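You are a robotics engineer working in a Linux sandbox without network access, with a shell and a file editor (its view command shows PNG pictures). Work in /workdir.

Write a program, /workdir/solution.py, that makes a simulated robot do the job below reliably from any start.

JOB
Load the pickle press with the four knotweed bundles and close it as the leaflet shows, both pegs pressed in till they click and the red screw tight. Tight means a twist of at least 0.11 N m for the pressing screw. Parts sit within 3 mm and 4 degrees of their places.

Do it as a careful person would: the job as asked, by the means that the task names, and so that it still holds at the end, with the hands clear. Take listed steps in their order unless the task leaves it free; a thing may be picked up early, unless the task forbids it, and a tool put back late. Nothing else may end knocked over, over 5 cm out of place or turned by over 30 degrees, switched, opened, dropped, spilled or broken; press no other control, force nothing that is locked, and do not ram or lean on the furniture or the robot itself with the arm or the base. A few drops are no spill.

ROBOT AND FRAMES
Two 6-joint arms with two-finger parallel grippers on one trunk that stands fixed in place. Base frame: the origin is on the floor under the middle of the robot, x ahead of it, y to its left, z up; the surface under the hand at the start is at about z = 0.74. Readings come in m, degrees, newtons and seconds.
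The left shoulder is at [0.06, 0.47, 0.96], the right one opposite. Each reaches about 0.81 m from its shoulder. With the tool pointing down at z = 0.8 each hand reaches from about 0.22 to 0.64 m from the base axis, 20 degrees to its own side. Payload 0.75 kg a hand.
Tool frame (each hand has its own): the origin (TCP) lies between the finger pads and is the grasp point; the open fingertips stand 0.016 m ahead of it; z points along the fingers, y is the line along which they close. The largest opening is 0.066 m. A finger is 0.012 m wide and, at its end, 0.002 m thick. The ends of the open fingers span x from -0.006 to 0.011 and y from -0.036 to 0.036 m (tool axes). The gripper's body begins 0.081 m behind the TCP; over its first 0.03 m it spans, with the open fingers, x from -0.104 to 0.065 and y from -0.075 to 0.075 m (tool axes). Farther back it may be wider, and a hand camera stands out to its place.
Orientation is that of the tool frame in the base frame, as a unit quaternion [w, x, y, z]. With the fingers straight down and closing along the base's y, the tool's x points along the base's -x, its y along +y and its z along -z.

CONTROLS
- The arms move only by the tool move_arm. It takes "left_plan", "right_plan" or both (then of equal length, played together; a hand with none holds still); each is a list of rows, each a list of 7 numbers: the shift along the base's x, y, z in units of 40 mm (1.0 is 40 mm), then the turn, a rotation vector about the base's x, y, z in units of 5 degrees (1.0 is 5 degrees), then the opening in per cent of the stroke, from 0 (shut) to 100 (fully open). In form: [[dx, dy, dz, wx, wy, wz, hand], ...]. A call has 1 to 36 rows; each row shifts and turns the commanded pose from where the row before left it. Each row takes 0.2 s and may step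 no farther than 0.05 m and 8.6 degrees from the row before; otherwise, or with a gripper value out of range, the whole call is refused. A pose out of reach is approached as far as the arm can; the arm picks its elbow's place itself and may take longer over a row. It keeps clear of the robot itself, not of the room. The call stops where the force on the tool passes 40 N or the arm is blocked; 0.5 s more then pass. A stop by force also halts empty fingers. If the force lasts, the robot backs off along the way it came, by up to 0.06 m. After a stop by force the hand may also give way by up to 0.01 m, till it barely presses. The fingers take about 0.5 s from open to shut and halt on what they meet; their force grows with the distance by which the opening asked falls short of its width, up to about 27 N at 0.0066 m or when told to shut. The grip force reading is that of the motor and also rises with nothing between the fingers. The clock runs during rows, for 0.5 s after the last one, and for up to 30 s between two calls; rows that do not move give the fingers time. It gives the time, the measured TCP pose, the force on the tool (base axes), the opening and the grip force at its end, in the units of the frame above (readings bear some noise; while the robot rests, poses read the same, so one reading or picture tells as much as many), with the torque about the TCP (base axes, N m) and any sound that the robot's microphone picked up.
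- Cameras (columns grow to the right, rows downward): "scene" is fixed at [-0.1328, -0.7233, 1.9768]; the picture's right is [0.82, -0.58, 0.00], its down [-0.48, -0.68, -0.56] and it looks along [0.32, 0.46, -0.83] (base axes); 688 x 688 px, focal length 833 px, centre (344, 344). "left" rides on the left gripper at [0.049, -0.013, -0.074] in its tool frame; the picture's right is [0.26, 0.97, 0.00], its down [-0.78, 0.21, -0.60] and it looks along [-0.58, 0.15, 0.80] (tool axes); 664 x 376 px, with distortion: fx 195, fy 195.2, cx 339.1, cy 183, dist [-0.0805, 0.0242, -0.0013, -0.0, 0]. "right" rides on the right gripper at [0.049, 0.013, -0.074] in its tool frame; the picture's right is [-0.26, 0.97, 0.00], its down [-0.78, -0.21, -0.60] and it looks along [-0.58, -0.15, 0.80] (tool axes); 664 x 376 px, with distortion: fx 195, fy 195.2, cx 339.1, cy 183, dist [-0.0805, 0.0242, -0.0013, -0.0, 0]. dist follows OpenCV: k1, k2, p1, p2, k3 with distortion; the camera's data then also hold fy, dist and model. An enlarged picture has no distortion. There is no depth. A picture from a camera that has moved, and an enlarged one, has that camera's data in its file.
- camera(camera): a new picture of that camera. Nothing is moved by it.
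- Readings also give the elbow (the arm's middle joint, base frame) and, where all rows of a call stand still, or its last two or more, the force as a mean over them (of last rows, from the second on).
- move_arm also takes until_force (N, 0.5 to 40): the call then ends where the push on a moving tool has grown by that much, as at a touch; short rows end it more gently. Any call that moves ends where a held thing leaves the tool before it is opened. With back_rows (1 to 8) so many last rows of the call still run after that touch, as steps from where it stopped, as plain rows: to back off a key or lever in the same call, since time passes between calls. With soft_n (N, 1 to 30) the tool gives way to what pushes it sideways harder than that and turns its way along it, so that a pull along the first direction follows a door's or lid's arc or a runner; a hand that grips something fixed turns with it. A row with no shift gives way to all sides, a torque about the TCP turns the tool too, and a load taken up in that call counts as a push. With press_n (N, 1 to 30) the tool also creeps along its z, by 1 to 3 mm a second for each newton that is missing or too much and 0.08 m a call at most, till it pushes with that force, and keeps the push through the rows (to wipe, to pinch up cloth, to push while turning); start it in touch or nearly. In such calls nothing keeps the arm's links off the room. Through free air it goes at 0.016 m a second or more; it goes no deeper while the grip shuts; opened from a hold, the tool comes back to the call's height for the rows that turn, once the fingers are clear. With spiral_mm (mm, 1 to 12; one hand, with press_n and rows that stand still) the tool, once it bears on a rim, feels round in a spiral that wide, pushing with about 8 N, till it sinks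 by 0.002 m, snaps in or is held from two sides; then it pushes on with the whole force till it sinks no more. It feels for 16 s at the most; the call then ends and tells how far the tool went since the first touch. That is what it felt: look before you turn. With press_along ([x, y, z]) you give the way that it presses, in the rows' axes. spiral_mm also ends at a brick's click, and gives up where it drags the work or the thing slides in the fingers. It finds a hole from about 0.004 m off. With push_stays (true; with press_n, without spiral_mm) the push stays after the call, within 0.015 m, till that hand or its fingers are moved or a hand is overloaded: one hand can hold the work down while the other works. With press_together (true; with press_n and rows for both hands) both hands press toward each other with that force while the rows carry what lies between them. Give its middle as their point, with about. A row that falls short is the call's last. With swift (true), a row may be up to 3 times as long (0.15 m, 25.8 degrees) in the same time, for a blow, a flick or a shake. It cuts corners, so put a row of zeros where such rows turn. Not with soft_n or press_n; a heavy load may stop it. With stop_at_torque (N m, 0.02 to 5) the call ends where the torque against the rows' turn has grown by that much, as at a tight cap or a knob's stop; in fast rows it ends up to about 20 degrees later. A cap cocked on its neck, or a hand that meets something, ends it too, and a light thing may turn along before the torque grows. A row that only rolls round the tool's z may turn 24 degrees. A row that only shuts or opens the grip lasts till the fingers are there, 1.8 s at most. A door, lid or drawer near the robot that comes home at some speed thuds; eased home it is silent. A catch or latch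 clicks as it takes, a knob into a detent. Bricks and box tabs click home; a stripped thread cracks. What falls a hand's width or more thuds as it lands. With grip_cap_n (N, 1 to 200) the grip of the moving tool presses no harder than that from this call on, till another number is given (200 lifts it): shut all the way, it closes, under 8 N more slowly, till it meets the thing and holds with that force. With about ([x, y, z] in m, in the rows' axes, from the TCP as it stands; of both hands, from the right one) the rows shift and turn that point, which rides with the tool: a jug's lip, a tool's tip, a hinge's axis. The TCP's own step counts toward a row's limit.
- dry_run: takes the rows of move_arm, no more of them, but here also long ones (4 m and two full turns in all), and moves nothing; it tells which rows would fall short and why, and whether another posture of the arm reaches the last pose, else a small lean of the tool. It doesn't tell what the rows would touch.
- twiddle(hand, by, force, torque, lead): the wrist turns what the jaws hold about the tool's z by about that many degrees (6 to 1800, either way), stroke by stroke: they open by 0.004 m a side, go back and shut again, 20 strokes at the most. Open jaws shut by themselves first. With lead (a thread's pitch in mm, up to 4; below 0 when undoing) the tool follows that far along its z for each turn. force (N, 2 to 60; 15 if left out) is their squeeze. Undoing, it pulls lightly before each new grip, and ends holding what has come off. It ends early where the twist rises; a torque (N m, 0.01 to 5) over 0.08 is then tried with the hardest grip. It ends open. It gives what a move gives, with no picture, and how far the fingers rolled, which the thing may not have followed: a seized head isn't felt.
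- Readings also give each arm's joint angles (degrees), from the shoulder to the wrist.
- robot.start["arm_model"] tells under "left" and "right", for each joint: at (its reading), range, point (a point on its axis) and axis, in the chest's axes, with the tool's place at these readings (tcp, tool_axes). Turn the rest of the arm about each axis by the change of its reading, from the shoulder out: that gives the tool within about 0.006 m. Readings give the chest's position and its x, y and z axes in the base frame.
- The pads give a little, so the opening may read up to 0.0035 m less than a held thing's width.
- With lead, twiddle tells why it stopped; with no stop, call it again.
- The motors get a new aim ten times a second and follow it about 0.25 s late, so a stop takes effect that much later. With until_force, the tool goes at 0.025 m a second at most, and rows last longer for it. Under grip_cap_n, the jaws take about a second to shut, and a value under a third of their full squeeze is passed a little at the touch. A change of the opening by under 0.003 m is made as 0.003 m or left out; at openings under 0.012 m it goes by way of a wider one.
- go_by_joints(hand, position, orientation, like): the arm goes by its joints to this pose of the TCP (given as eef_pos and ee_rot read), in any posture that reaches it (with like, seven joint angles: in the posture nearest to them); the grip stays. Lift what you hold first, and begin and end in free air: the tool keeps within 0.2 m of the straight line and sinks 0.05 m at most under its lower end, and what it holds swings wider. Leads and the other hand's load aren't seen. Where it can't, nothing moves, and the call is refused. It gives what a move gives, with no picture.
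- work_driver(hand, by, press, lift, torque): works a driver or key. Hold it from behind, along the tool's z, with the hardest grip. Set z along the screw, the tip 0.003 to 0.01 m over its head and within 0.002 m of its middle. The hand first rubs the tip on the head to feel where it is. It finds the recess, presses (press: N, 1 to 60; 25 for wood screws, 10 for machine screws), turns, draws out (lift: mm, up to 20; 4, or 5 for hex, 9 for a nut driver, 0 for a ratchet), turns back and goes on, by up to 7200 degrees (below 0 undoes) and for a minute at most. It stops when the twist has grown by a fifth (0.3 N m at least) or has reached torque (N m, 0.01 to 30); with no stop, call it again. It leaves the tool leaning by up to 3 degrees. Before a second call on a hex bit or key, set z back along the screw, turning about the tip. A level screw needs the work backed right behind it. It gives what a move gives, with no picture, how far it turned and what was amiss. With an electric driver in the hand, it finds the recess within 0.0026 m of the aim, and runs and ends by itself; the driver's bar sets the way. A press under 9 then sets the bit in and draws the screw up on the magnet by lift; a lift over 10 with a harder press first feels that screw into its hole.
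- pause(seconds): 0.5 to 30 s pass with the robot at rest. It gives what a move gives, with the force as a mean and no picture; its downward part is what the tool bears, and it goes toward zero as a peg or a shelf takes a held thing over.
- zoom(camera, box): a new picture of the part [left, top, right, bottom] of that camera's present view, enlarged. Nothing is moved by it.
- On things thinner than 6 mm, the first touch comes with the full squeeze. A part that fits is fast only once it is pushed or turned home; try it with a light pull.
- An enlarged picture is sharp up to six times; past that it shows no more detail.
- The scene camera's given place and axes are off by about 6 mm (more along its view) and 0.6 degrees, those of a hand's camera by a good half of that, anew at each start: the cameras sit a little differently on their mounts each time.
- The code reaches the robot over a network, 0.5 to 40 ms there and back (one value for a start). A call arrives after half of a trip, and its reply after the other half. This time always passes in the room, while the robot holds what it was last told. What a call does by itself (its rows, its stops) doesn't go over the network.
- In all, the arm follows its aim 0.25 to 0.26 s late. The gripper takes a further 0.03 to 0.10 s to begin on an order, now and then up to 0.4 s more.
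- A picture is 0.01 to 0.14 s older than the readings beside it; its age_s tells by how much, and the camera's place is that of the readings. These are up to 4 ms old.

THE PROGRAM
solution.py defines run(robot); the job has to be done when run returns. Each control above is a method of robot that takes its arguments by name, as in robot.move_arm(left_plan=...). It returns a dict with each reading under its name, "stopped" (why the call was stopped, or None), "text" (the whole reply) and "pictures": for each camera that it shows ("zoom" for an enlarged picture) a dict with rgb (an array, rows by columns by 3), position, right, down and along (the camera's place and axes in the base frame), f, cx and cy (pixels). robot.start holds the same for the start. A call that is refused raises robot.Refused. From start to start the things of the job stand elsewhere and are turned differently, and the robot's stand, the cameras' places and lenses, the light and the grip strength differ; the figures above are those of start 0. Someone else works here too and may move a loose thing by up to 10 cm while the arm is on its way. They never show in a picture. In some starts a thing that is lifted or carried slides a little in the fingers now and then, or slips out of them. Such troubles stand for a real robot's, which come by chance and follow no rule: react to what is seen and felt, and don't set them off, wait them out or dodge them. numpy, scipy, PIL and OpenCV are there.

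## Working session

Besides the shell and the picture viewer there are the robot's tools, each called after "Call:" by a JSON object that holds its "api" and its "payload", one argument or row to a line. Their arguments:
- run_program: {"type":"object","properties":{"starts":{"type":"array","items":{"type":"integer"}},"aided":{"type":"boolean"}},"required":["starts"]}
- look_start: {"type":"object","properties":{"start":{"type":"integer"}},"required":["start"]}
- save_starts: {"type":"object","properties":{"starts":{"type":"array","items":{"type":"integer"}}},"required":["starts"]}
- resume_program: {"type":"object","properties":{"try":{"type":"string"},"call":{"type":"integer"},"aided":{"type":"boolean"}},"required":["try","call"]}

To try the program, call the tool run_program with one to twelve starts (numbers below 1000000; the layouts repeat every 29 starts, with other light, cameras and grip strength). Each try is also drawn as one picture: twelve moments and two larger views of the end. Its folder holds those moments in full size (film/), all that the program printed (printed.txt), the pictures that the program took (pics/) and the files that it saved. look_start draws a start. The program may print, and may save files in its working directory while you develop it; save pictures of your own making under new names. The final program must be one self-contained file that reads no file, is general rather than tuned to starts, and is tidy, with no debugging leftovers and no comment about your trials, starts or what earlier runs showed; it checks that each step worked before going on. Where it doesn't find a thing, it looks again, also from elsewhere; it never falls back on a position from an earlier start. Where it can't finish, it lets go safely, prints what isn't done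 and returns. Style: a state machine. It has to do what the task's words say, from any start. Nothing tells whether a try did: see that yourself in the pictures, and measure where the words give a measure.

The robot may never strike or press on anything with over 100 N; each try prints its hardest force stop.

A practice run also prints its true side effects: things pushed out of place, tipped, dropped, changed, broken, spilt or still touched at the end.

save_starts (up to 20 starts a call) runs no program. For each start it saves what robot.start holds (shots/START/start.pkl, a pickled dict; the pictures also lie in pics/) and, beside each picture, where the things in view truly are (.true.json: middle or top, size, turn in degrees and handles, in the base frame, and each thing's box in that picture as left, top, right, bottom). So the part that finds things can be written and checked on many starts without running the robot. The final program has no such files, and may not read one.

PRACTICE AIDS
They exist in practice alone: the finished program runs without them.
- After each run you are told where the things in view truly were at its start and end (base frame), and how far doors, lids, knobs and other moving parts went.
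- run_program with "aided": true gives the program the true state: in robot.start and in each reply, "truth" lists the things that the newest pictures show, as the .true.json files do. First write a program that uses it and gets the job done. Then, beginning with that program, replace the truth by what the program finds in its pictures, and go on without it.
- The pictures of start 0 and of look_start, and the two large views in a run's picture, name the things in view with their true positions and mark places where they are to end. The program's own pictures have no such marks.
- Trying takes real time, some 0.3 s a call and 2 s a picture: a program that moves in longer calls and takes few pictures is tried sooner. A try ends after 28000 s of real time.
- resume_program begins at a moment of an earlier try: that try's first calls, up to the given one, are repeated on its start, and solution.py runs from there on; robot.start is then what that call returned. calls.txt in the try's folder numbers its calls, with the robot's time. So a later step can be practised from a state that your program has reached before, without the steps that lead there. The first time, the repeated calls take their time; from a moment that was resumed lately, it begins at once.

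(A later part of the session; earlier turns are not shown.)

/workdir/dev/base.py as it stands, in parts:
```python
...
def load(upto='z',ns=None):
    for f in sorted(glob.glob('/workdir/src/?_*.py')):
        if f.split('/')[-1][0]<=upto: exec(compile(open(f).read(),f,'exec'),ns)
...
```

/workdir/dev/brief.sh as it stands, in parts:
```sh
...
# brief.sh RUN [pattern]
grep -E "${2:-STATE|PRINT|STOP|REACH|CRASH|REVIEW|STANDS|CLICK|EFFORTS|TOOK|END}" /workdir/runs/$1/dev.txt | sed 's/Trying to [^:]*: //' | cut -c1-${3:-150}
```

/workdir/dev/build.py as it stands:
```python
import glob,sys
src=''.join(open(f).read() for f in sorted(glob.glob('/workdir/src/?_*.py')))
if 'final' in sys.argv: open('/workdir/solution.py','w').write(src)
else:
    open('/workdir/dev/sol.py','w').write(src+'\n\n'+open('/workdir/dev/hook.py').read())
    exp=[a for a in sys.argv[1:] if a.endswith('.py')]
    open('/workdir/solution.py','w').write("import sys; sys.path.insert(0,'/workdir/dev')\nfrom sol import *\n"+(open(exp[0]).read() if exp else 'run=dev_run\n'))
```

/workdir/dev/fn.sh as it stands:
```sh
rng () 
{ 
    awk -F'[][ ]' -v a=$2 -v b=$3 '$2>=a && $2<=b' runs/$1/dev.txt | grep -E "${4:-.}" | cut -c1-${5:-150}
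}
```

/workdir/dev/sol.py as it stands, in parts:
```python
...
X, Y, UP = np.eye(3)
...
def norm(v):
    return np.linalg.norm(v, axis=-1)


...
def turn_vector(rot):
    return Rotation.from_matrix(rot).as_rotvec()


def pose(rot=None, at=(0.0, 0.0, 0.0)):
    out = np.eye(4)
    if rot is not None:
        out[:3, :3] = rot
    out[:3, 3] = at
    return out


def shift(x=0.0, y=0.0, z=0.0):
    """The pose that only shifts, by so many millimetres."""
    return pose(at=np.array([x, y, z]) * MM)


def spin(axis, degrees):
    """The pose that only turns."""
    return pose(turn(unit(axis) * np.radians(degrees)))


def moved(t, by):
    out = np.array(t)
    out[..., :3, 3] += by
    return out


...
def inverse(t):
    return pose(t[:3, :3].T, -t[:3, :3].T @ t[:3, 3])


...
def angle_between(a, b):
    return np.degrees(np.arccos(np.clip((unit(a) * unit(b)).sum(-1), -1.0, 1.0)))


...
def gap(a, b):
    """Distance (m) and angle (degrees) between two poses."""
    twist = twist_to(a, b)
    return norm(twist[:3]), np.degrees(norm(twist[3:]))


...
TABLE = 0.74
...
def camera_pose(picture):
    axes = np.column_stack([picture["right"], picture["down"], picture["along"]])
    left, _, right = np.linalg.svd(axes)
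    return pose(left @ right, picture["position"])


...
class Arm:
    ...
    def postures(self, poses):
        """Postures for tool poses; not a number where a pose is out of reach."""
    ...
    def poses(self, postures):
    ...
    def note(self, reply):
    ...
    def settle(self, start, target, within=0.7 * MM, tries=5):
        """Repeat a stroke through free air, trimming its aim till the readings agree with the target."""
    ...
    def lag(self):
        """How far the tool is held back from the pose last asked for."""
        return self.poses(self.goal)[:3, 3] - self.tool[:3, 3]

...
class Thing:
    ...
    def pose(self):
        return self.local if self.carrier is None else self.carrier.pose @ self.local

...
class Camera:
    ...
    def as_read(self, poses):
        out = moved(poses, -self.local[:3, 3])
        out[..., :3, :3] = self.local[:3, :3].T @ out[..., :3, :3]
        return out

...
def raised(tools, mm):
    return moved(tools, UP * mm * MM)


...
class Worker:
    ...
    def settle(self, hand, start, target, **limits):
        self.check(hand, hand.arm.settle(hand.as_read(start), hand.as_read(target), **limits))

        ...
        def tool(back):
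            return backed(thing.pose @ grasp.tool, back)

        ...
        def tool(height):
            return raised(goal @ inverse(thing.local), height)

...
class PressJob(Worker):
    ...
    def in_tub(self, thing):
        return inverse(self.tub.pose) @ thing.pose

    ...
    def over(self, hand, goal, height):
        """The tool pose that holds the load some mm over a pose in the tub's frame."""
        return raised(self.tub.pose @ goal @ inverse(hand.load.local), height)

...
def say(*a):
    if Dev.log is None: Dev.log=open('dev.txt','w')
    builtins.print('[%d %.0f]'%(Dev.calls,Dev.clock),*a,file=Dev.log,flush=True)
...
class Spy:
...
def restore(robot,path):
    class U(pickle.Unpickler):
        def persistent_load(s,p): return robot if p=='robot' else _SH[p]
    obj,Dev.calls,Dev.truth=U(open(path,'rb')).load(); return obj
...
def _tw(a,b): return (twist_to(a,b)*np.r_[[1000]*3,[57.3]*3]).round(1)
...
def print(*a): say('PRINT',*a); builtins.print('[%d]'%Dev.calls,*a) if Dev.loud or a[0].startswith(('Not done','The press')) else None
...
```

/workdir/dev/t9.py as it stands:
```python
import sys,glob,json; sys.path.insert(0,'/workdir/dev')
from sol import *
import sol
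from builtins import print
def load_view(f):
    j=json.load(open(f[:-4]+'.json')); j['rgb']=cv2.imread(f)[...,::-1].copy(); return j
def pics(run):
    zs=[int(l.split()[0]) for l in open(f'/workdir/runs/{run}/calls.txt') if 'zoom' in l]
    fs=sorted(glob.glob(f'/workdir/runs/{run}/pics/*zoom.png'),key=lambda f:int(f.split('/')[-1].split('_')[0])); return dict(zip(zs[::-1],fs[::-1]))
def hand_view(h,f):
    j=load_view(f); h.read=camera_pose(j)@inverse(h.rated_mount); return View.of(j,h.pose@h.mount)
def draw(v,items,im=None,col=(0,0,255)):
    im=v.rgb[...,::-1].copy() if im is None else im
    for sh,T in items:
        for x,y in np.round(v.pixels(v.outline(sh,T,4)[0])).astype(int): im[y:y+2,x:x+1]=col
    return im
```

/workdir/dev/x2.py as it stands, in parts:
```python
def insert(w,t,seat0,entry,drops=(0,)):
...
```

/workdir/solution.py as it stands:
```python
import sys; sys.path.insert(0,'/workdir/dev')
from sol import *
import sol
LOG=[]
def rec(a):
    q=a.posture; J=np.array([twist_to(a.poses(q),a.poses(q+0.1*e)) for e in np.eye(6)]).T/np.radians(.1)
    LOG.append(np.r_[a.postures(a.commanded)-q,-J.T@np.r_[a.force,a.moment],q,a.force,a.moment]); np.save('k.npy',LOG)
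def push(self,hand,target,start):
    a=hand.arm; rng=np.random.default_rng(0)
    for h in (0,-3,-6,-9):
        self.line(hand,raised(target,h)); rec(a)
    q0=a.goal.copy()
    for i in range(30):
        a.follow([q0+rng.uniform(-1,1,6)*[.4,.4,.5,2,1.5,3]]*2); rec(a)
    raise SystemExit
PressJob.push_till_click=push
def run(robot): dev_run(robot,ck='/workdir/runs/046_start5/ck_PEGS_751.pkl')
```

```bash
cd /workdir; . dev/fn.sh; rng 046_start4 345 428 "SIGHT|line|PRINT|lowered|TOOK|REVIEW" 140; echo; rng 046_start5 325 350 "SIGHT|line|PRINT|lowered|TOOK|REVIEW|settle" 140
```

```text
[355 600] SIGHT plate [ 0.1 -2.3 87. ] yaw 0.2 tilt 0.7 TRUE [ 1.  -3.  86.5] yaw 1 tilt 1
[364 609] SIGHT plate [ 0.3  0.5 75. ] yaw 0.1 tilt 0.7 TRUE [ 1.   0.  75.5] yaw 0 tilt 0
[365 615] line right [364.6  84.8 830.7] lag [ 1.4 -0.1 -1.4] F [1.1 1.5 1.7] w 26.9
[365 615] lowered 32.4
[366 617] line right [363.5  82.  838.2] lag [1.1 2.8 7.5] F [-0.1  0.7 -3.9] w 26.9
[366 617] PRINT Trying to put the plate on the bundles: the plate caught on the tub
[367 619] line right [362.2  81.  841.2] lag [1.3 1.  7. ] F [ 5.6  7.1 -3.5] w 26.9
[381 634] SIGHT plate [ 0.3 -0.  84.8] yaw -0.0 tilt 0.6 TRUE [ 1.  -1.  84.5] yaw 0 tilt 0
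[389 642] SIGHT plate [ 0.5  0.2 75.7] yaw 0.1 tilt 0.2 TRUE [ 1.  -1.  76.5] yaw 0 tilt 1
[390 647] line right [366.2  84.1 831.2] lag [-0.2  0.5 -1.9] F [0.5 1.8 1.4] w 26.9
[390 647] lowered 32.9
[391 649] line right [366.  83. 838.] lag [0.2 1.1 8.2] F [ 0.  -0.3 -5.2] w 26.9
[391 649] PRINT Trying to put the plate on the bundles: the plate caught on the tub
[392 651] line right [365.9  82.4 842.8] lag [0.1 0.6 5.2] F [ 0.3  2.2 -4.9] w 26.9
[406 666] SIGHT plate [ 0.6  1.6 86.9] yaw 0.2 tilt 0.3 TRUE [ 1.   0.  87.5] yaw 0 tilt 1
[415 676] SIGHT plate [-0.  -0.2 76.3] yaw 0.2 tilt 0.2 TRUE [ 0.  -1.  76.5] yaw 0 tilt 1
[416 682] line right [364.7  84.  828.3] lag [0.9 0.4 1.1] F [-0.6 -1.6  1.7] w 26.9
[417 684] line right [364.8  84.1 823. ] lag [0.8 0.3 0.4] F [-0.7 -0.7  1.8] w 26.9
[418 685] line right [365.3  84.8 816.3] lag [ 0.3 -0.4 -0.9] F [1.9 2.2 1.2] w 26.9
[418 685] lowered 17.9
[420 687] line right [365.3  84.8 809. ] lag [ 0.3 -0.5 -0.7] F [1.1 1.  1.2] w 26.9
[421 688] line right [365.1  84.5 803.7] lag [ 0.5 -0.2 -1.4] F [0.6 1.1 0.6] w 26.9
[422 690] line right [365.3  84.5 799.3] lag [ 0.3 -0.2 -1. ] F [0.9 1.6 1.5] w 26.9
[423 692] line right [365.6  84.8 798.6] lag [-0.  -0.5 -3.3] F [-2.6 -2.   4.3] w 26.9
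[423 692] lowered 0.3
[425 695] line right [365.3  59.2 831.3] lag [ 0.2 -0.8  3.8] F [ 6.2  7.3 -3.2] w 32.0
[428 696] REVIEW True plate [ 0.6 -0.8 35.1] yaw -0.1 tilt 0.5 TRUE [ 1.  -2.  35.5] yaw 0 tilt 0

[329 532] SIGHT plate [ 1.7  1.2 76.5] yaw 0.0 tilt 0.4 TRUE [ 0.9  1.1 77.5] yaw 0 tilt 0
[333 545] settle right lag [ 0.2 -1.6  0.5] trim [-0.3  0.4 -0.8  1.8 -0.  -1.4]
[339 545] SIGHT plate [ 2.2 -0.9 75.9] yaw 0.4 tilt 0.8 TRUE [ 2.1 -0.9 76.5] yaw 0 tilt 0
[340 550] settle right lag [-0.5  0.3  0.5] trim [-0.3  0.4 -0.8  1.8 -0.  -1.4]
[346 550] SIGHT plate [ 1.3  0.9 75.6] yaw 0.0 tilt 0.5 TRUE [ 0.9  1.1 76.5] yaw 0 tilt 0
[347 556] line right [433.6  28.6 830.6] lag [-1.1  0.2 -2.3] F [0.6 0.2 1.2] w 26.9
[347 556] lowered 33.3
[348 557] line right [432.4  27.5 839.9] lag [1.2 1.1 5.7] F [ 1.   0.7 -4.6] w 26.9
[348 557] PRINT Trying to put the plate on the bundles: the plate caught on the tub
[349 559] line right [432.5  26.4 844.4] lag [-0.1  1.1  5.5] F [ 1.   1.8 -4.7] w 26.9
```

```bash
cd /workdir; cat > dev/u8.py <<'E'
import sys,re; sys.path.insert(0,'/workdir/dev')
from t9 import *
for run in sys.argv[1:]:
    out=[]
    for f in sorted(glob.glob(f'/workdir/runs/{run}/ck_*.pkl'),key=lambda f:int(f.split('_')[-1][:-4]))[1:]:
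        job,st=restore(None,f); t=job.tub
        if t.known: out.append('%s:%.1f/%.0f'%(st.name[:3],angle_between(t.pose[:3,2],UP),(t.pose[2,3]-TABLE)*1000))
    print(run,' '.join(out))
E
python3 dev/u8.py 046_start{1,2,4,5,7,12}
```

```text
046_start1 TUB:0.1/0 GRI:0.1/0 BUN:0.2/-0 BUN:1.2/-0 BUN:1.6/-0 BUN:1.6/-0 BUN:1.5/-0 BUN:1.5/-0 BUN:1.5/-0 BUN:1.5/-0
046_start2 TUB:0.2/0 GRI:0.3/-0 BUN:0.2/-0 BUN:0.2/-0 BUN:0.3/-0 BUN:0.3/-0 BUN:0.2/-0 BUN:0.4/-0 PLA:0.4/-0 PLA:0.3/-0 LID:0.4/-0 PEG:0.0/0 PEG:4.2/0 PEG:2.8/-0 PEG:1.8/-0 PEG:1.3/-0 PEG:1.1/-0 PEG:1.1/-0 PEG:1.0/-0 PEG:1.0/-0
046_start4 TUB:0.0/0 GRI:0.2/-0 BUN:0.4/-0 BUN:0.2/-1 BUN:0.1/-1 BUN:0.2/-1 BUN:0.1/-1 BUN:0.1/-1 BUN:0.1/-1 PLA:0.2/-1 BUN:0.2/-1 PLA:0.1/-1 PLA:0.1/-1 LID:0.1/-1 PEG:0.0/-1 PEG:0.4/-2 PEG:0.3/-2 PEG:0.2/-1 SCR:0.3/-1 PEG:0.3/-1 TIG:0.6/-2 CLE:0.3/-2
046_start5 TUB:0.1/0 GRI:0.3/0 BUN:1.1/-2 BUN:0.4/-3 BUN:0.4/-1 BUN:0.4/-0 PLA:0.5/0 BUN:0.5/0 PLA:0.3/0 LID:0.4/0 PEG:0.0/1 PEG:0.2/1 PEG:0.2/1 PEG:0.2/1 PEG:0.2/1 PEG:0.2/1 PEG:0.1/1 PEG:0.0/1 PEG:0.1/1 PEG:0.1/1 PEG:0.2/1
046_start7 TUB:0.1/0 GRI:0.2/0 BUN:0.3/-0 BUN:0.5/-0 BUN:0.7/-1 BUN:0.6/-1 BUN:0.6/-1 BUN:0.5/-1 BUN:0.5/-1 BUN:0.5/-1 BUN:0.5/-1 BUN:0.4/-1 BUN:0.4/-0 PLA:0.4/-0 PLA:0.4/-0 LID:0.4/-0 PEG:0.0/-0 PEG:0.4/-2 PEG:0.4/-2 PEG:0.4/-2 PEG:0.3/-2 PEG:0.3/-2 PEG:0.3/-2 PEG:0.3/-2 PEG:0.3/-2
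046_start12 TUB:0.1/0 GRI:0.1/0 BUN:0.3/-0 BUN:0.5/-0 BUN:0.4/-0 BUN:0.4/-0 BUN:0.4/-0 BUN:0.5/-0 PLA:0.5/-0 LID:0.4/-0 PEG:0.0/-0 PEG:0.6/-0 PEG:0.6/-0 PEG:0.6/-0 PEG:0.7/-0 PEG:0.6/-0 SCR:0.6/-0 TIG:0.8/-0 CLE:0.8/-0
```

```bash
cd /workdir; . dev/fn.sh; rng 046_start4 556 576 "measure|refit|travel" 170; cat > dev/u9.py <<'E'
import sys,re; sys.path.insert(0,'/workdir/dev')
from t9 import *
P=pics('046_start4'); job,_=restore(None,'/workdir/runs/046_start4/ck_PEGS_594.pkl'); h=job.hands[1]
for c in range(556,595):
    if c in P:
        j=json.load(open(P[c][:-4]+'.json')); T=camera_pose(j)@inverse(h.rated_mount)
        if T[1,3]<.1 and gap(T,h.read)[0]<.02: print(c,T[:3,3]*1000,h.arm.postures(T))
print(h.arm.poses(h.arm.goal)[:3,3]*1000, h.arm.reply['right_eef_pos'], h.arm.lag()*1000)
E
python3 dev/u9.py
```

```text
[559 896]  measure left peg span 11/6 match 0.85 mk 0.00 shown 0.78 surp 0.4 [-0.  -0.  -0.1 -0.2 -0.   0.1] err [-1.8  1.7 -1.7] yaw -78.6
[560 896]  measure left peg span 11/6 match 0.90 mk 0.00 shown 0.79 surp 0.4 [-0.1  0.2  0.1 -0.2 -0.1  0. ] err [-1.9  1.9 -1.6] yaw -78.6
[561 896]  measure right peg span 6/6 match 0.91 mk 0.00 shown 0.66 surp 1.1 [-0.3 -0.7 -0.2  0.3 -0.   0.1] err [-2.1  1.1 -1.8] yaw -78.5
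[565 898]  measure left peg span 11/6 match 0.86 mk 0.00 shown 0.79 surp 0.3 [ 0.1  0.3  0.1 -0.1  0.  -0.1] err [-1.9  2.3 -1.9] yaw -78.4
[566 898]  measure left peg span 11/6 match 0.88 mk 0.00 shown 0.78 surp 0.2 [-0.   0.2  0.1 -0.1 -0.  -0.1] err [-1.9  2.3 -1.9] yaw -78.5
[567 898]  measure right peg span 6/6 match 0.94 mk 0.00 shown 0.66 surp 0.9 [-0.3 -0.9  0.   0.4  0.   0. ] err [-2.3  1.2 -2. ] yaw -78.4
[574 907]  measure left peg span 11/6 match 0.85 mk 0.00 shown 0.79 surp 0.3 [ 0.1  0.3  0.1 -0.1  0.  -0. ] err [-1.9  2.3 -2.2] yaw -79.1
[575 907]  measure left peg span 11/6 match 0.84 mk 0.00 shown 0.80 surp 0.3 [-0.   0.1 -0.1 -0.1 -0.  -0. ] err [-1.9  2.1 -2.4] yaw -79.1
[576 907]  measure right peg span 6/5 match 0.94 mk 0.00 shown 0.66 surp 0.8 [-0.2 -0.8  0.1  0.3 -0.  -0. ] err [-2.1  1.3 -2.2] yaw -79.1Traceback (most recent call last):
  File "/workdir/dev/u9.py", line 3, in <module>
    P=pics('046_start4'); job,_=restore(None,'/workdir/runs/046_start4/ck_PEGS_594.pkl'); h=job.hands[1]
                                ~~~~~~~^^^^^^^^^^^^^^^^^^^^^^^^^^^^^^^^^^^^^^^^^^^^^^^^^
  File "/workdir/dev/sol.py", line 2419, in restore
    obj,Dev.calls,Dev.truth=U(open(path,'rb')).load(); return obj
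                              ~~~~^^^^^^^^^^^
FileNotFoundError: [Errno 2] No such file or directory: '/workdir/runs/046_start4/ck_PEGS_594.pkl'
```

```bash
cd /workdir; ls runs/046_start4/ck_PEGS*; sed -i 's/ck_PEGS_594/ck_PEGS_595/' dev/u9.py; python3 dev/u9.py; . dev/fn.sh; rng 046_start4 589 600 "settle|line|travel" 170
```

```text
runs/046_start4/ck_PEGS_469.pkl
runs/046_start4/ck_PEGS_595.pkl
runs/046_start4/ck_PEGS_641.pkl
runs/046_start4/ck_PEGS_733.pkl
runs/046_start4/ck_PEGS_793.pkl
558 [454.56  83.35 844.35] [ 48.72  27.84  52.95  47.79  27.5  -68.91]
561 [454.46  83.35 844.23] [ 48.73  27.84  52.97  47.79  27.49 -68.91]
564 [455.24  82.78 845.2 ] [ 48.73  28.07  53.28  47.83  27.04 -68.21]
567 [455.15  82.77 845.08] [ 48.74  28.07  53.3   47.84  27.02 -68.2 ]
573 [455.41  83.63 845.9 ] [ 48.68  27.95  53.04  48.38  27.23 -69.04]
576 [455.41  83.63 845.79] [ 48.68  27.94  53.03  48.37  27.23 -69.03]
582 [454.58  84.3  845.41] [ 48.74  27.75  52.54  47.48  27.82 -68.16]
585 [454.58  84.3  845.29] [ 48.74  27.73  52.53  47.47  27.82 -68.16]
591 [453.82  83.9  844.07] [ 48.7   27.82  53.18  49.09  27.36 -69.79]
594 [453.83  83.9  843.97] [ 48.7   27.81  53.17  49.1   27.36 -69.8 ]
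[453.83  83.9  863.97] [0.4531, 0.0842, 0.8592] [ 0.73 -0.3   4.77]
[589 925] settle right lag [ 1.4 -0.6  1.2] trim [ 0.1  1.1 -0.6 -0.2  0.1  0.4]
[594 925] PRINT Trying to press both pegs in till they click: the peg could not be lined up
[595 928] line right [458.1  79.9 861.8] lag [ 0.7 -0.3  4.8] F [ 2.8  2.9 -4.3] w 18.3
[597 930] travel left [0.46 0.19 0.96] q [-22.  53.  68. -32.  76.  93.] bias [-2.3  2.8 -0.5 -0.4  1.4  1.4]
[599 936] travel right [0.4  0.1  0.87] q [ 68.  31.  56. -55.  34.  71.] bias [ 4.9 -4.3  2.7  1.5  3.3 -2.8]
```

```bash
cd /workdir; cat > dev/u9.py <<'E'
import sys,re; sys.path.insert(0,'/workdir/dev')
from t9 import *
job,_=restore(None,'/workdir/runs/046_start4/ck_PEGS_595.pkl'); h=job.hands[1]; peg=h.load
goal=shift(96,0,78)@spin(UP,165)
for yaw in (165,-15):
  goal=shift(96,0,78)@spin(UP,yaw); T=job.over(h,goal,20.8); R=h.as_read(T); print(R[:3,3]*1000, h.arm.poses(h.arm.postures(R))[:3,3]*1000)
  h.read=R; print(job.in_tub(peg)[:3,3]*1000)
for M in (job.tub.pose,peg.local,h.local,h.read): print(abs(M[:3,:3].T@M[:3,:3]-np.eye(3)).max())
print(job.tub.pose.round(4), peg.local[:3,3]*1000)
E
python3 dev/u9.py
```

```text
[454.33  82.37 845.29] [454.33  82.37 845.29]
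[96.08 -0.13 98.8 ]
[457.67  95.7  845.22] [nan nan nan]
[96.08 -0.13 98.8 ]
1.3322676295501878e-15
1.7763568394002505e-15
2.220446049250313e-15
3.552713678800501e-15
[[ 1.   -0.02 -0.    0.37]
 [ 0.02  1.    0.01  0.08]
 [ 0.   -0.01  1.    0.74]
 [ 0.    0.    0.    1.  ]] [ 3.88 -0.04 12.21]
```

```bash
cd /workdir; cat > dev/x10.py <<'E'
def run(robot):
    robot=Spy(robot); job,_=restore(robot,'/workdir/runs/046_start5/ck_PEGS_751.pkl')
    h=job.hands[1]; a=h.arm; T=h.pose
    for k,tgt in enumerate([raised(T,25),raised(T,25),moved(raised(T,60),-.1*X)]):
        job.settle(h,raised(tgt,14),tgt,tries=2); r=a.tool
        say('reply',a.reply['clock'],r[:3,3]*1000,'lag',a.lag()*1000)
        for i in range(3):
            z=robot.zoom(camera='right',box=[100,100,300,250]); c=camera_pose(z['pictures']['zoom'])@inverse(h.rated_mount)
            say(' cam',z.get('clock'),_tw(r,c),z.get('right_eef_pos'))
            p=robot.pause(seconds=.5+2*i); a.note(p); say(' pause',p['clock'],_tw(r,a.tool))
E
python3 dev/build.py dev/x10.py
```

```text
(no output)
```

Call:
{"api": "resume_program", "payload": {
  "try": "046_start5",
  "call": 751
}}

```text
start 5: the program crashed; ended at 1061 s after 2 calls; force stops 0; side effects: none; picture: runs/048_start5/film.png
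truly, at the start (base frame, m): pickle press tub middle [0.488, 0.009, 0.773], turned -4.0 degrees; drain grid middle [0.446, 0.193, 0.76], turned 101.0 degrees; knotweed bundle middle [0.396, 0.39, 0.762], turned 5.0 degrees; knotweed bundle middle [0.45, 0.397, 0.762], turned 1.0 degrees; knotweed bundle middle [0.504, 0.396, 0.762], turned 4.0 degrees; knotweed bundle middle [0.598, 0.422, 0.76], turned -70.0 degrees; pressing plate middle [0.425, -0.126, 0.758], turned 177.0 degrees; pickle press lid middle [0.46, -0.25, 0.761], turned -3.0 degrees; locking peg middle [0.565, -0.44, 0.75], turned -51.0 degrees; locking peg middle [0.308, -0.437, 0.75], turned 96.0 degrees; pressing screw middle [0.632, -0.376, 0.753], turned 113.0 degrees; knotweed bundle board middle [0.48, 0.334, 0.744], turned -87.0 degrees; pickle press board middle [0.461, -0.234, 0.754], turned -93.0 degrees
truly, at the end (base frame, m): pickle press tub middle [0.439, 0.035, 0.773], turned -1.0 degrees; drain grid middle [0.438, 0.037, 0.757], turned -1.0 degrees; knotweed bundle middle [0.499, 0.034, 0.762], turned 179.0 degrees; knotweed bundle middle [0.417, 0.037, 0.762], turned 179.0 degrees; knotweed bundle middle [0.463, 0.033, 0.762], turned -1.0 degrees; knotweed bundle middle [0.377, 0.037, 0.762], turned -179.0 degrees; pressing plate middle [0.437, 0.034, 0.786], turned 179.0 degrees; pickle press lid middle [0.438, 0.035, 0.813], turned -1.0 degrees; locking peg middle [0.343, 0.037, 0.811], turned -154.0 degrees; locking peg middle [0.535, 0.032, 0.815], turned -145.0 degrees; pressing screw middle [0.632, -0.376, 0.753], turned 113.0 degrees; pickle press leaflet middle [0.729, 0.012, 0.873], turned -86.0 degrees; knotweed bundle board middle [0.48, 0.334, 0.744], turned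 -87.0 degrees; pickle press board middle [0.461, -0.234, 0.754], turned -93.0 degrees
Traceback (most recent call last):
  File "solution.py", line 11, in run
    say(' cam',z.get('clock'),_tw(r,c),z.get('right_eef_pos'))
                              ^^^
NameError: name '_tw' is not defined
```

```bash
cd /workdir; cat runs/048_start5/dev.txt | cut -c1-150
```

```text
[752 1061] settle right lag [-0.1 -0.6 -0.6] trim [ 0.1  1.  -0.6 -0.2  0.3 -0. ]
[752 1061] reply 1060.8 [489.2  17.6 884.2] lag [-0.1  -0.61 -0.61]
```

```bash
cd /workdir; sed -i '1i from sol import _tw' dev/x10.py; python3 dev/build.py dev/x10.py
```

```text
(no output)
```

Call:
{"api": "resume_program", "payload": {
  "try": "046_start5",
  "call": 751
}}

```text
start 5: the program ran to its end; ended at 1098 s after 23 calls; force stops 0; side effects: none; picture: runs/049_start5/film.png
truly, at the start (base frame, m): pickle press tub middle [0.488, 0.009, 0.773], turned -4.0 degrees; drain grid middle [0.446, 0.193, 0.76], turned 101.0 degrees; knotweed bundle middle [0.396, 0.39, 0.762], turned 5.0 degrees; knotweed bundle middle [0.45, 0.397, 0.762], turned 1.0 degrees; knotweed bundle middle [0.504, 0.396, 0.762], turned 4.0 degrees; knotweed bundle middle [0.598, 0.422, 0.76], turned -70.0 degrees; pressing plate middle [0.425, -0.126, 0.758], turned 177.0 degrees; pickle press lid middle [0.46, -0.25, 0.761], turned -3.0 degrees; locking peg middle [0.565, -0.44, 0.75], turned -51.0 degrees; locking peg middle [0.308, -0.437, 0.75], turned 96.0 degrees; pressing screw middle [0.632, -0.376, 0.753], turned 113.0 degrees; knotweed bundle board middle [0.48, 0.334, 0.744], turned -87.0 degrees; pickle press board middle [0.461, -0.234, 0.754], turned -93.0 degrees
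truly, at the end (base frame, m): pickle press tub middle [0.439, 0.035, 0.773], turned -1.0 degrees; drain grid middle [0.438, 0.037, 0.757], turned -1.0 degrees; knotweed bundle middle [0.499, 0.034, 0.762], turned 179.0 degrees; knotweed bundle middle [0.417, 0.037, 0.762], turned 179.0 degrees; knotweed bundle middle [0.463, 0.033, 0.762], turned -1.0 degrees; knotweed bundle middle [0.377, 0.037, 0.762], turned -179.0 degrees; pressing plate middle [0.437, 0.034, 0.786], turned 179.0 degrees; pickle press lid middle [0.438, 0.035, 0.813], turned -1.0 degrees; locking peg middle [0.343, 0.037, 0.811], turned -154.0 degrees; locking peg middle [0.535, 0.032, 0.815], turned -145.0 degrees; pressing screw middle [0.632, -0.376, 0.753], turned 113.0 degrees; pickle press leaflet middle [0.729, 0.012, 0.873], turned -86.0 degrees; knotweed bundle board middle [0.48, 0.334, 0.744], turned -87.0 degrees; pickle press board middle [0.461, -0.234, 0.754], turned -93.0 degrees
```

```bash
cd /workdir; cat runs/049_start5/dev.txt | cut -c1-150
```

```text
[752 1061] settle right lag [-0.1 -0.6 -0.6] trim [ 0.1  1.  -0.6 -0.2  0.3 -0. ]
[752 1061] reply 1060.8 [489.2  17.6 884.2] lag [-0.1  -0.61 -0.61]
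[753 1061]  cam None [ 0.3  0.2  0.8  0.  -0.1 -0. ] None
[754 1062]  pause 1061.8 [-0.3 -0.2 -0.8  0.  -0.   0. ]
[755 1062]  cam None [ 0.1  0.3  0.  -0.  -0.  -0. ] None
[756 1065]  pause 1064.9 [-0.3 -0.3 -1.6 -0.1  0.1 -0. ]
[757 1065]  cam None [-0.3 -0.1 -1.1 -0.1  0.   0. ] None
[758 1070]  pause 1070.0 [-0.3 -0.5 -2.9 -0.1  0.2 -0. ]
[760 1074] settle right lag [ 1.   0.8 -0.1] trim [-0.   1.2 -0.2 -0.6 -0.4  0.5]
[760 1074] reply 1074.3 [488.1  16.2 883.7] lag [ 1.    0.79 -0.11]
[761 1074]  cam None [-0.1  0.4  0.5  0.   0.   0.1] None
[762 1075]  pause 1075.4 [ 0.  -0.1 -0.3  0.1  0.   0.2]
[763 1075]  cam None [-0.1  0.3  0.3  0.   0.1  0.1] None
[764 1078]  pause 1078.5 [-0.3 -0.1 -1.3 -0.1  0.1  0.1]
[765 1078]  cam None [-0.2  0.1 -0.6 -0.   0.1  0.1] None
[766 1084]  pause 1083.5 [-0.5 -0.3 -2.4 -0.2  0.2  0.2]
[768 1089] settle right lag [ 0.9 -1.4 -1.5] trim [ 0.   1.  -0.5 -0.4 -0.  -0.1]
[768 1089] reply 1089.1 [388.2  18.4 920.1] lag [ 0.9  -1.41 -1.51]
[769 1089]  cam None [0.2 0.6 0.8 0.  0.  0. ] None
[770 1090]  pause 1090.1 [-0.1 -0.1 -0.4 -0.   0.2 -0. ]
[771 1090]  cam None [ 0.1  0.4  0.4 -0.   0.1  0.1] None
[772 1093]  pause 1093.2 [-0.1 -0.4 -1.4 -0.1  0.1 -0.1]
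[773 1093]  cam None [ 0.  -0.2 -0.5 -0.2  0.1  0.1] None
[774 1098]  pause 1098.3 [-0.1 -0.7 -2.5 -0.3  0.2  0.2]
```

```bash
cd /workdir; cat > dev/u9.py <<'E'
import sys,re; sys.path.insert(0,'/workdir/dev')
from t9 import *
for run in ('046_start4','046_start5','046_start2','046_start7'):
  R={'left':[], 'right':[]}
  for f in sorted(glob.glob(f'/workdir/runs/{run}/ck_*.pkl'),key=lambda f:int(f.split('_')[-1][:-4]))[1:]:
    job,st=restore(None,f)
    for h in job.hands:
        a=h.arm; c=a.tool.copy(); a.note(a.reply); d=inverse(a.tool)@c
        if norm(d[:3,3])>1e-9: R[h.name].append(np.r_[d[:3,3]*1000,np.degrees(turn_vector(d[:3,:3])),a.posture[5]])
  for k,v in R.items():
    if v: v=np.unique(np.round(v,2),axis=0); print(run,k,len(v),np.median(v,0)[:6],v.std(0)[:6],job.hands[k=='right'].rated_mount[:3,3]*1000)
E
python3 dev/u9.py
```

```text
046_start4 left 15 [0.08 0.81 0.13 0.01 0.   0.04] [1.47 1.02 1.37 0.11 0.23 0.1 ] [ 48.48 -13.51 -73.78]
046_start4 right 6 [-0.26 -0.54  0.85  0.04  0.15 -0.06] [1.1  0.69 0.48 0.09 0.13 0.06] [ 48.34  13.6  -74.49]
046_start5 left 19 [ 0.7   0.11 -0.41  0.05 -0.16  0.  ] [1.34 1.11 1.26 0.07 0.17 0.13] [ 47.59 -12.65 -73.56]
046_start5 right 5 [-0.69  0.37  0.07  0.11 -0.07 -0.04] [1.49 0.92 0.29 0.08 0.2  0.03] [ 49.21  13.45 -74.3 ]
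046_start2 left 16 [-0.19 -0.14  0.21 -0.06 -0.05 -0.01] [0.82 0.63 1.02 0.17 0.13 0.09] [ 48.97 -13.1  -74.12]
046_start2 right 6 [ 0.23  0.33 -0.11 -0.27  0.01 -0.13] [1.02 0.88 1.69 0.12 0.2  0.15] [ 48.2   12.46 -74.04]
046_start7 left 20 [-0.04  0.75  0.02 -0.13 -0.12  0.01] [1.25 1.36 0.79 0.1  0.15 0.11] [ 48.16 -13.36 -73.91]
046_start7 right 5 [-0.58 -0.8   1.32 -0.09 -0.05  0.04] [0.62 0.83 0.82 0.07 0.1  0.06] [ 48.34  13.9  -74.59]
```

```bash
cd /workdir; . dev/fn.sh; rng 046_start7 255 278 "SIGHT|line|PRINT|lowered|TOOK|REVIEW|settle|grip|measure" 165; echo; rng 046_start2 296 319 "SIGHT|PRINT|TOOK|REVIEW|settle|grip" 140;  echo; rng 046_start1 185 215 "SIGHT|PRINT|TOOK|REVIEW|settle|grip" 140
```

```text
[255 403]  measure left bundle span 4/6 match 0.77 mk 0.70 shown 0.79 surp 1.2 [ 0.5 -1.4 -0.7 -0.5  0.1 -0.1] err [ 1.9 -2.4 -1. ] yaw 0.6
[255 403] TOOK bundle left yaw lean roll -90 0 0 cost 1.4
[257 407]  measure left tub span 19/4 match 0.93 mk 1.00 shown 0.82 surp 1.0 [ 1.7  5.5  0.9  0.9 -0.3 -0.1] err [6.2 8.1 0.3] yaw 0.1
[260 413] settle left lag [-0.5 -1.  -0.3] trim [-0.1  1.   0.9  0.6 -2.2 -0.3]
[261 413]  measure left tub span 5/2 match 0.98 mk 1.00 shown 0.53 surp 1.4 [-1.1 -1.8 -0.6  0.1  0.2  0. ] err [ 3.6  1.2 -1.2] yaw 0.2
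[262 413]  measure left grid span 3/1 match 0.71 mk 1.00 shown 0.29 surp 0.3 [ 0.   0.1 -0.2  0.   0.   0.1] err [ 4.5  2.3 -0.7] yaw 0.2
[263 413]  measure left bundle span 3/2 match 0.62 mk 0.67 shown 0.82 surp 2.8 [-1.  -1.9 -3.1  0.5 -0.1  0.3] err [ 2.5 -1.2 -2.7] yaw 0.3
[263 413] SIGHT bundle [22.5 -1.  91.5] yaw -0.0 tilt 1.4 TRUE [23.2 -4.3 95. ] yaw 0 tilt 4
[264 417] line left [408.  119.2 822. ] lag [ 0.4 -0.4  2. ] F [ 1.7 -1.5  1.4] w 27.4
[265 418] line left [408.  119.5 807.7] lag [ 0.4 -0.7  0.3] F [ 0.9 -0.4  1.9] w 27.4
[266 420] line left [408.1 119.5 794.8] lag [ 0.3 -0.7 -0.8] F [0.3 0.  1.3] w 27.4
[266 420] lowered 14.8
[267 420]  measure left tub span 3/1 match 0.85 mk 0.00 shown 0.37 surp 1.2 [-0.4 -1.2 -0.5 -0.1  0.2 -0.1] err [ 4.1  1.5 -1.1] yaw 0.1
[268 420]  measure left grid span 3/2 match 0.74 mk 0.41 shown 0.36 surp 0.9 [-0.2 -0.1  1.8 -1.4  0.7 -0.1] err [7.6 5.3 0.1] yaw 0.1
[269 420]  measure left bundle span 4/2 match 0.87 mk 0.97 shown 0.81 surp 1.0 [-0.7 -1.  -1.4 -0.2  0.1 -0.2] err [ 1.8 -1.4 -5.3] yaw -0.2
[269 420] SIGHT bundle [22.9 -1.1 38.6] yaw -0.3 tilt 0.4 TRUE [23.2 -4.3 43. ] yaw 0 tilt 2
[271 426] settle left lag [-0.3 -0.6  0.4] trim [-0.2  0.8  0.6  0.6 -2.3 -0.2]
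[272 427] grip left 34.0 -> 33.7 0.0
[273 430] line left [409.2 118.9 822.1] lag [-0.6  1.1  3.8] F [ 1.  -0.5 -4.3] w 33.7
[275 432]  measure left tub span 4/2 match 0.92 mk 0.96 shown 0.62 surp 1.0 [ 0.5  1.1  0.1 -0.  -0.1 -0.2] err [ 4.8  3.3 -0.5] yaw -0.1
[276 432]  measure left grid span 3/2 match 0.64 mk 0.72 shown 0.33 surp 3.9 [-1.6 -3.  -2.6 -0.3  0.3  0. ] err [ 6.1  2.5 -2.7] yaw -0.0
[277 432]  measure left bundle span 5/5 match 0.90 mk 0.95 shown 0.93 surp 2.9 [ 2.7  3.3 -0.7 -0.2  0.3  0.7] err [ 4.8  3.  -1.6] yaw 0.7
[277 432] REVIEW False bundle [23.4 -4.5 21.5] yaw 0.8 tilt 0.3 TRUE [23.2 -4.3 22. ] yaw 0 tilt 0
[277 432] PRINT Trying to lay the four bundles on the grid: the bundle does not sit in its place
[278 444] grip left 42.0 -> 41.4 0.0

[300 478] settle left lag [-0.3 -1.2  0.5] trim [ 0.5  0.4  0.1 -1.1 -0.8  1. ]
[303 478] SIGHT bundle [-22.9   1.   95. ] yaw 0.3 tilt 0.6 TRUE [-21.7  -2.3  99. ] yaw 1 tilt 1
[309 483] SIGHT bundle [-23.4   2.2  37.7] yaw 0.2 tilt 0.2 TRUE [-22.1  -1.4  42. ] yaw 1 tilt 2
[313 492] settle left lag [-0.6  0.7 -0.3] trim [ 0.5  0.4 -0.1 -1.3 -0.8  1.3]
[314 493] grip left 34.0 -> 33.9 0.0
[319 498] REVIEW False bundle [-22.1  -3.7  21.6] yaw 0.2 tilt 0.1 TRUE [-21.9  -4.5  22. ] yaw 0 tilt 0

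[185 263] TOOK bundle left yaw lean roll 90 16 -23 cost 6.6
[190 275] settle left lag [-2.4 -1.2  0.9] trim [ 0.4  0.9  1.3 -1.9 -1.5  1.8]
[193 275] SIGHT bundle [-61.4  -1.8  94. ] yaw -1.4 tilt 3.7 TRUE [-61.1  -2.9  95. ] yaw 2 tilt 9
[196 282] settle left lag [0.  0.4 0. ] trim [ 0.5  0.6  0.8 -2.1 -1.4  1.9]
[199 282] SIGHT bundle [-60.6  -1.1  86.1] yaw 0.6 tilt 1.1 TRUE [-59.  -2.  88.] yaw 4 tilt 8
[205 287] SIGHT bundle [-58.4   1.   41.2] yaw 0.6 tilt 0.4 TRUE [-57.  -0.  43.] yaw 4 tilt 7
[209 296] settle left lag [-0.8 -4.5  5.7] trim [ 0.9  0.2  1.  -2.1 -1.1  1.4]
[210 297] grip left 32.4 -> 31.9 0.0
[215 301] REVIEW False bundle [-62.1  -2.8  21.7] yaw 3.1 tilt 0.9 TRUE [-61.3  -3.8  22. ] yaw 2 tilt 0
[215 301] PRINT Trying to lay the four bundles on the grid: the bundle does not sit in its place
```

```bash
cd /workdir; . dev/fn.sh; rng 046_start1 215 286 "SIGHT|line|PRINT|TOOK|settle|grip|travel|direct|relay|STOP|measure" 135 | sed 's/Trying to [^:]*: //' | head -48; ls runs/046_start1/film runs/046_start1/v | tail -32 | tr '\n' ' '
```

```text
[215 301]  measure left bundle span 6/5 match 0.67 mk 0.22 shown 1.01 surp 4.2 [ 0.  -6.6  2.4  0.8  0.   0. ] err [-5.2 -5.3  3.2] yaw
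[215 301] PRINT the bundle does not sit in its place
[215 301] direct inf
[215 301] relay 10.5
[216 318] grip left 42.0 -> 42.2 0.0
[218 330] travel left [0.33 0.03 0.84] q [-54.  46.  79. -13.  44.  37.] bias [-5.4 -3.   7.7 -1.3  2.2 -1.9]
[219 330]  measure left bundle span 20/5 match 0.85 mk 0.83 shown 0.90 surp 1.8 [-2.5 -5.   3.1 -0.6 -0.5 -2.4] err [ -9.8 -11.5   4.2]
[220 330]  measure left bundle span 7/2 match 0.91 mk 1.00 shown 0.88 surp 0.4 [ 0.2  0.1  0.   0.  -0.  -0.1] err [-7.2 -6.4  1.1] yaw
[221 331] travel left [0.33 0.02 0.82] q [-54.  44.  77. -14.  42.  37.] bias [-4.6  0.6  5.5 -0.4  2.4 -0. ]
[222 332] STOP stopped in row 4 (left hand): the force on the tool passed its limit at 40 N (the readings are from after the stop); the
[223 333] PRINT the left arm was held back: stopped in row 4 (left hand): the force on the 
[224 335] line left [342.2  33.3 831.3] lag [ 0.9 -6.3 15. ] F [ 2.  -2.6 -2.9] w 42.2
[224 335] direct inf
[224 335] relay 10.8
[225 349] line left [341.1  39.3 829.1] lag [ 1.1 -6.  12.2] F [ 2.9 -4.8 -1.3] w 42.2
[226 350] grip left 42.0 -> 42.2 0.0
[228 359] travel left [0.33 0.02 0.84] q [ -56.   41.   69.   -5.   54. -150.] bias [-4.6  0.6  5.5 -0.4  2.4 -0. ]
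[229 359]  measure left bundle span 17/4 match 0.94 mk 1.00 shown 0.57 surp 2.0 [ 6.9 -8.7 -0.4 -0.5 -0.5 -0.1] err [-5.4 -5.1  0.6] ya
[230 360] travel left [0.33 0.02 0.82] q [ -56.   39.   67.   -5.   52. -150.] bias [-11.2   8.7   6.3   0.1   2.8   0.1]
[231 362] STOP stopped in row 5 (left hand): the force on the tool passed its limit at 43 N (the readings are from after the stop); the
[232 363] PRINT the left arm was held back: stopped in row 5 (left hand): the force on the 
[233 364] line left [335.9  25.1 829. ] lag [ 1.2 -5.1 16.6] F [ 2.1 -4.1 -3.7] w 42.2
[233 364] direct inf
[233 364] relay 14.4
[234 378] line left [334.4  31.8 824.7] lag [ 1.5 -6.7 14.3] F [-1.4  0.2  1.5] w 42.2
[235 379] grip left 42.0 -> 42.2 0.0
[236 381] travel left [0.33 0.02 0.84] q [ -56.   39.   66.   -5.   55. -150.] bias [-11.2   8.7   6.3   0.1   2.8   0.1]
[237 381]  measure left bundle span 3/2 match 0.40 mk 0.00 shown 0.72 surp 1.0 [-0.2  0.1  1.5 -0.1  0.1 -0.1] err [-24.5  20.7   2.6] 
[238 383] travel left [ 0.34 -0.    0.82] q [ -57.   31.   53.   -1.   62. -154.] bias [-11.2   9.    6.4  -0.    3.    0.2]
[240 387] STOP stopped in row 7 (left hand): the force on the tool passed its limit at 40 N (the readings are from after the stop); the
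[241 388] PRINT the left arm was held back: stopped in row 7 (left hand): the force on the 
[242 390] line left [347.7   1.8 815.1] lag [ 4.6 -1.3 19.4] F [-2.9  5.  -0.3] w 42.2
[242 390] direct 10.1
[242 390] relay 12.5
[243 409] travel left [0.08 0.25 1.01] q [-83. 100. 114.  -0.  78.  -2.] bias [-11.2   9.    6.4  -0.    3.    0.2]
[244 410] grip right 35.0 -> 35.0 0.2
[245 417] travel right [ 0.38 -0.05  0.83] q [ 45.  26.  42.  18.  87. 126.] bias [-4.2  0.4  6.1  3.6  1.4 -2.4]
[246 417]  measure right bundle span 21/6 match 0.72 mk 0.00 shown 0.76 surp 3.9 [ 17.3 -20.9   1.1   0.6  -1.6   0.9] err [-5.6 10.   
[247 417]  measure right bundle span 4/2 match 0.69 mk 0.00 shown 0.84 surp 0.5 [ 0.  -0.2  0.4  0.3 -0.1 -0.1] err [-18.4  26.3   1.3]
[248 420] travel right [ 0.38 -0.07  0.81] q [ 44.  27.  48.  14.  84. 122.] bias [-16.4  16.4   5.4   3.8   2.2  -3.2]
[250 425] settle right lag [ 1.4 -0.   0.7] trim [-0.2 -0.4 -1.3  0.9  0.1 -0.3]
[251 425]  measure right bundle span 4/2 match 0.89 mk 0.88 shown 0.91 surp 1.7 [ 0.2 -1.2 -0.2 -0.1  1.6  0. ] err [-15.8  10.2   2. ]
[255 433] settle right lag [ 0.2  0.  -1. ] trim [-0.3 -0.5 -1.8  0.8  0.6 -0.2]
[256 435] line right [365.4 -61.8 780.2] lag [-4.9  0.3 -6.5] F [ 2.3  0.2 10.7] w 34.6
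[257 437] line right [378.2 -66.2 810.1] lag [0.2 0.8 4.7] F [ 0.7 -0.1 -4.6] w 35.0
[257 437] PRINT the fingers met something on the way to the bundle
[258 439] line right [378.7 -67.3 846.2] lag [-0.5  1.1  3.9] F [ 0.8  0.8 -2.9] w 35.0
[258 439] direct 10.3
0161_left_grid.jpg 0162_left_bundle.jpg 0169_left_tub.jpg 0170_left_grid.jpg 0171_left_bundle.jpg 0175_left_bundle.jpg 0179_left_bundle.jpg 0182_left_bundle.jpg 0185_left_bundle.jpg 0187_left_tub.jpg 0191_left_tub.jpg 0192_left_grid.jpg 0193_left_bundle.jpg 0197_left_tub.jpg 0198_left_grid.jpg 0199_left_bundle.jpg 0203_left_tub.jpg 0204_left_grid.jpg 0205_left_bundle.jpg 0213_left_tub.jpg 0214_left_grid.jpg 0215_left_bundle.jpg 0220_left_bundle.jpg 0229_left_bundle.jpg 0237_left_bundle.jpg 0247_right_bundle.jpg 0251_right_bundle.jpg 0261_right_bundle.jpg 0270_left_bundle.jpg 0274_left_bundle.jpg 0280_left_bundle.jpg 0283_left_bundle_BAD.jpg 
```

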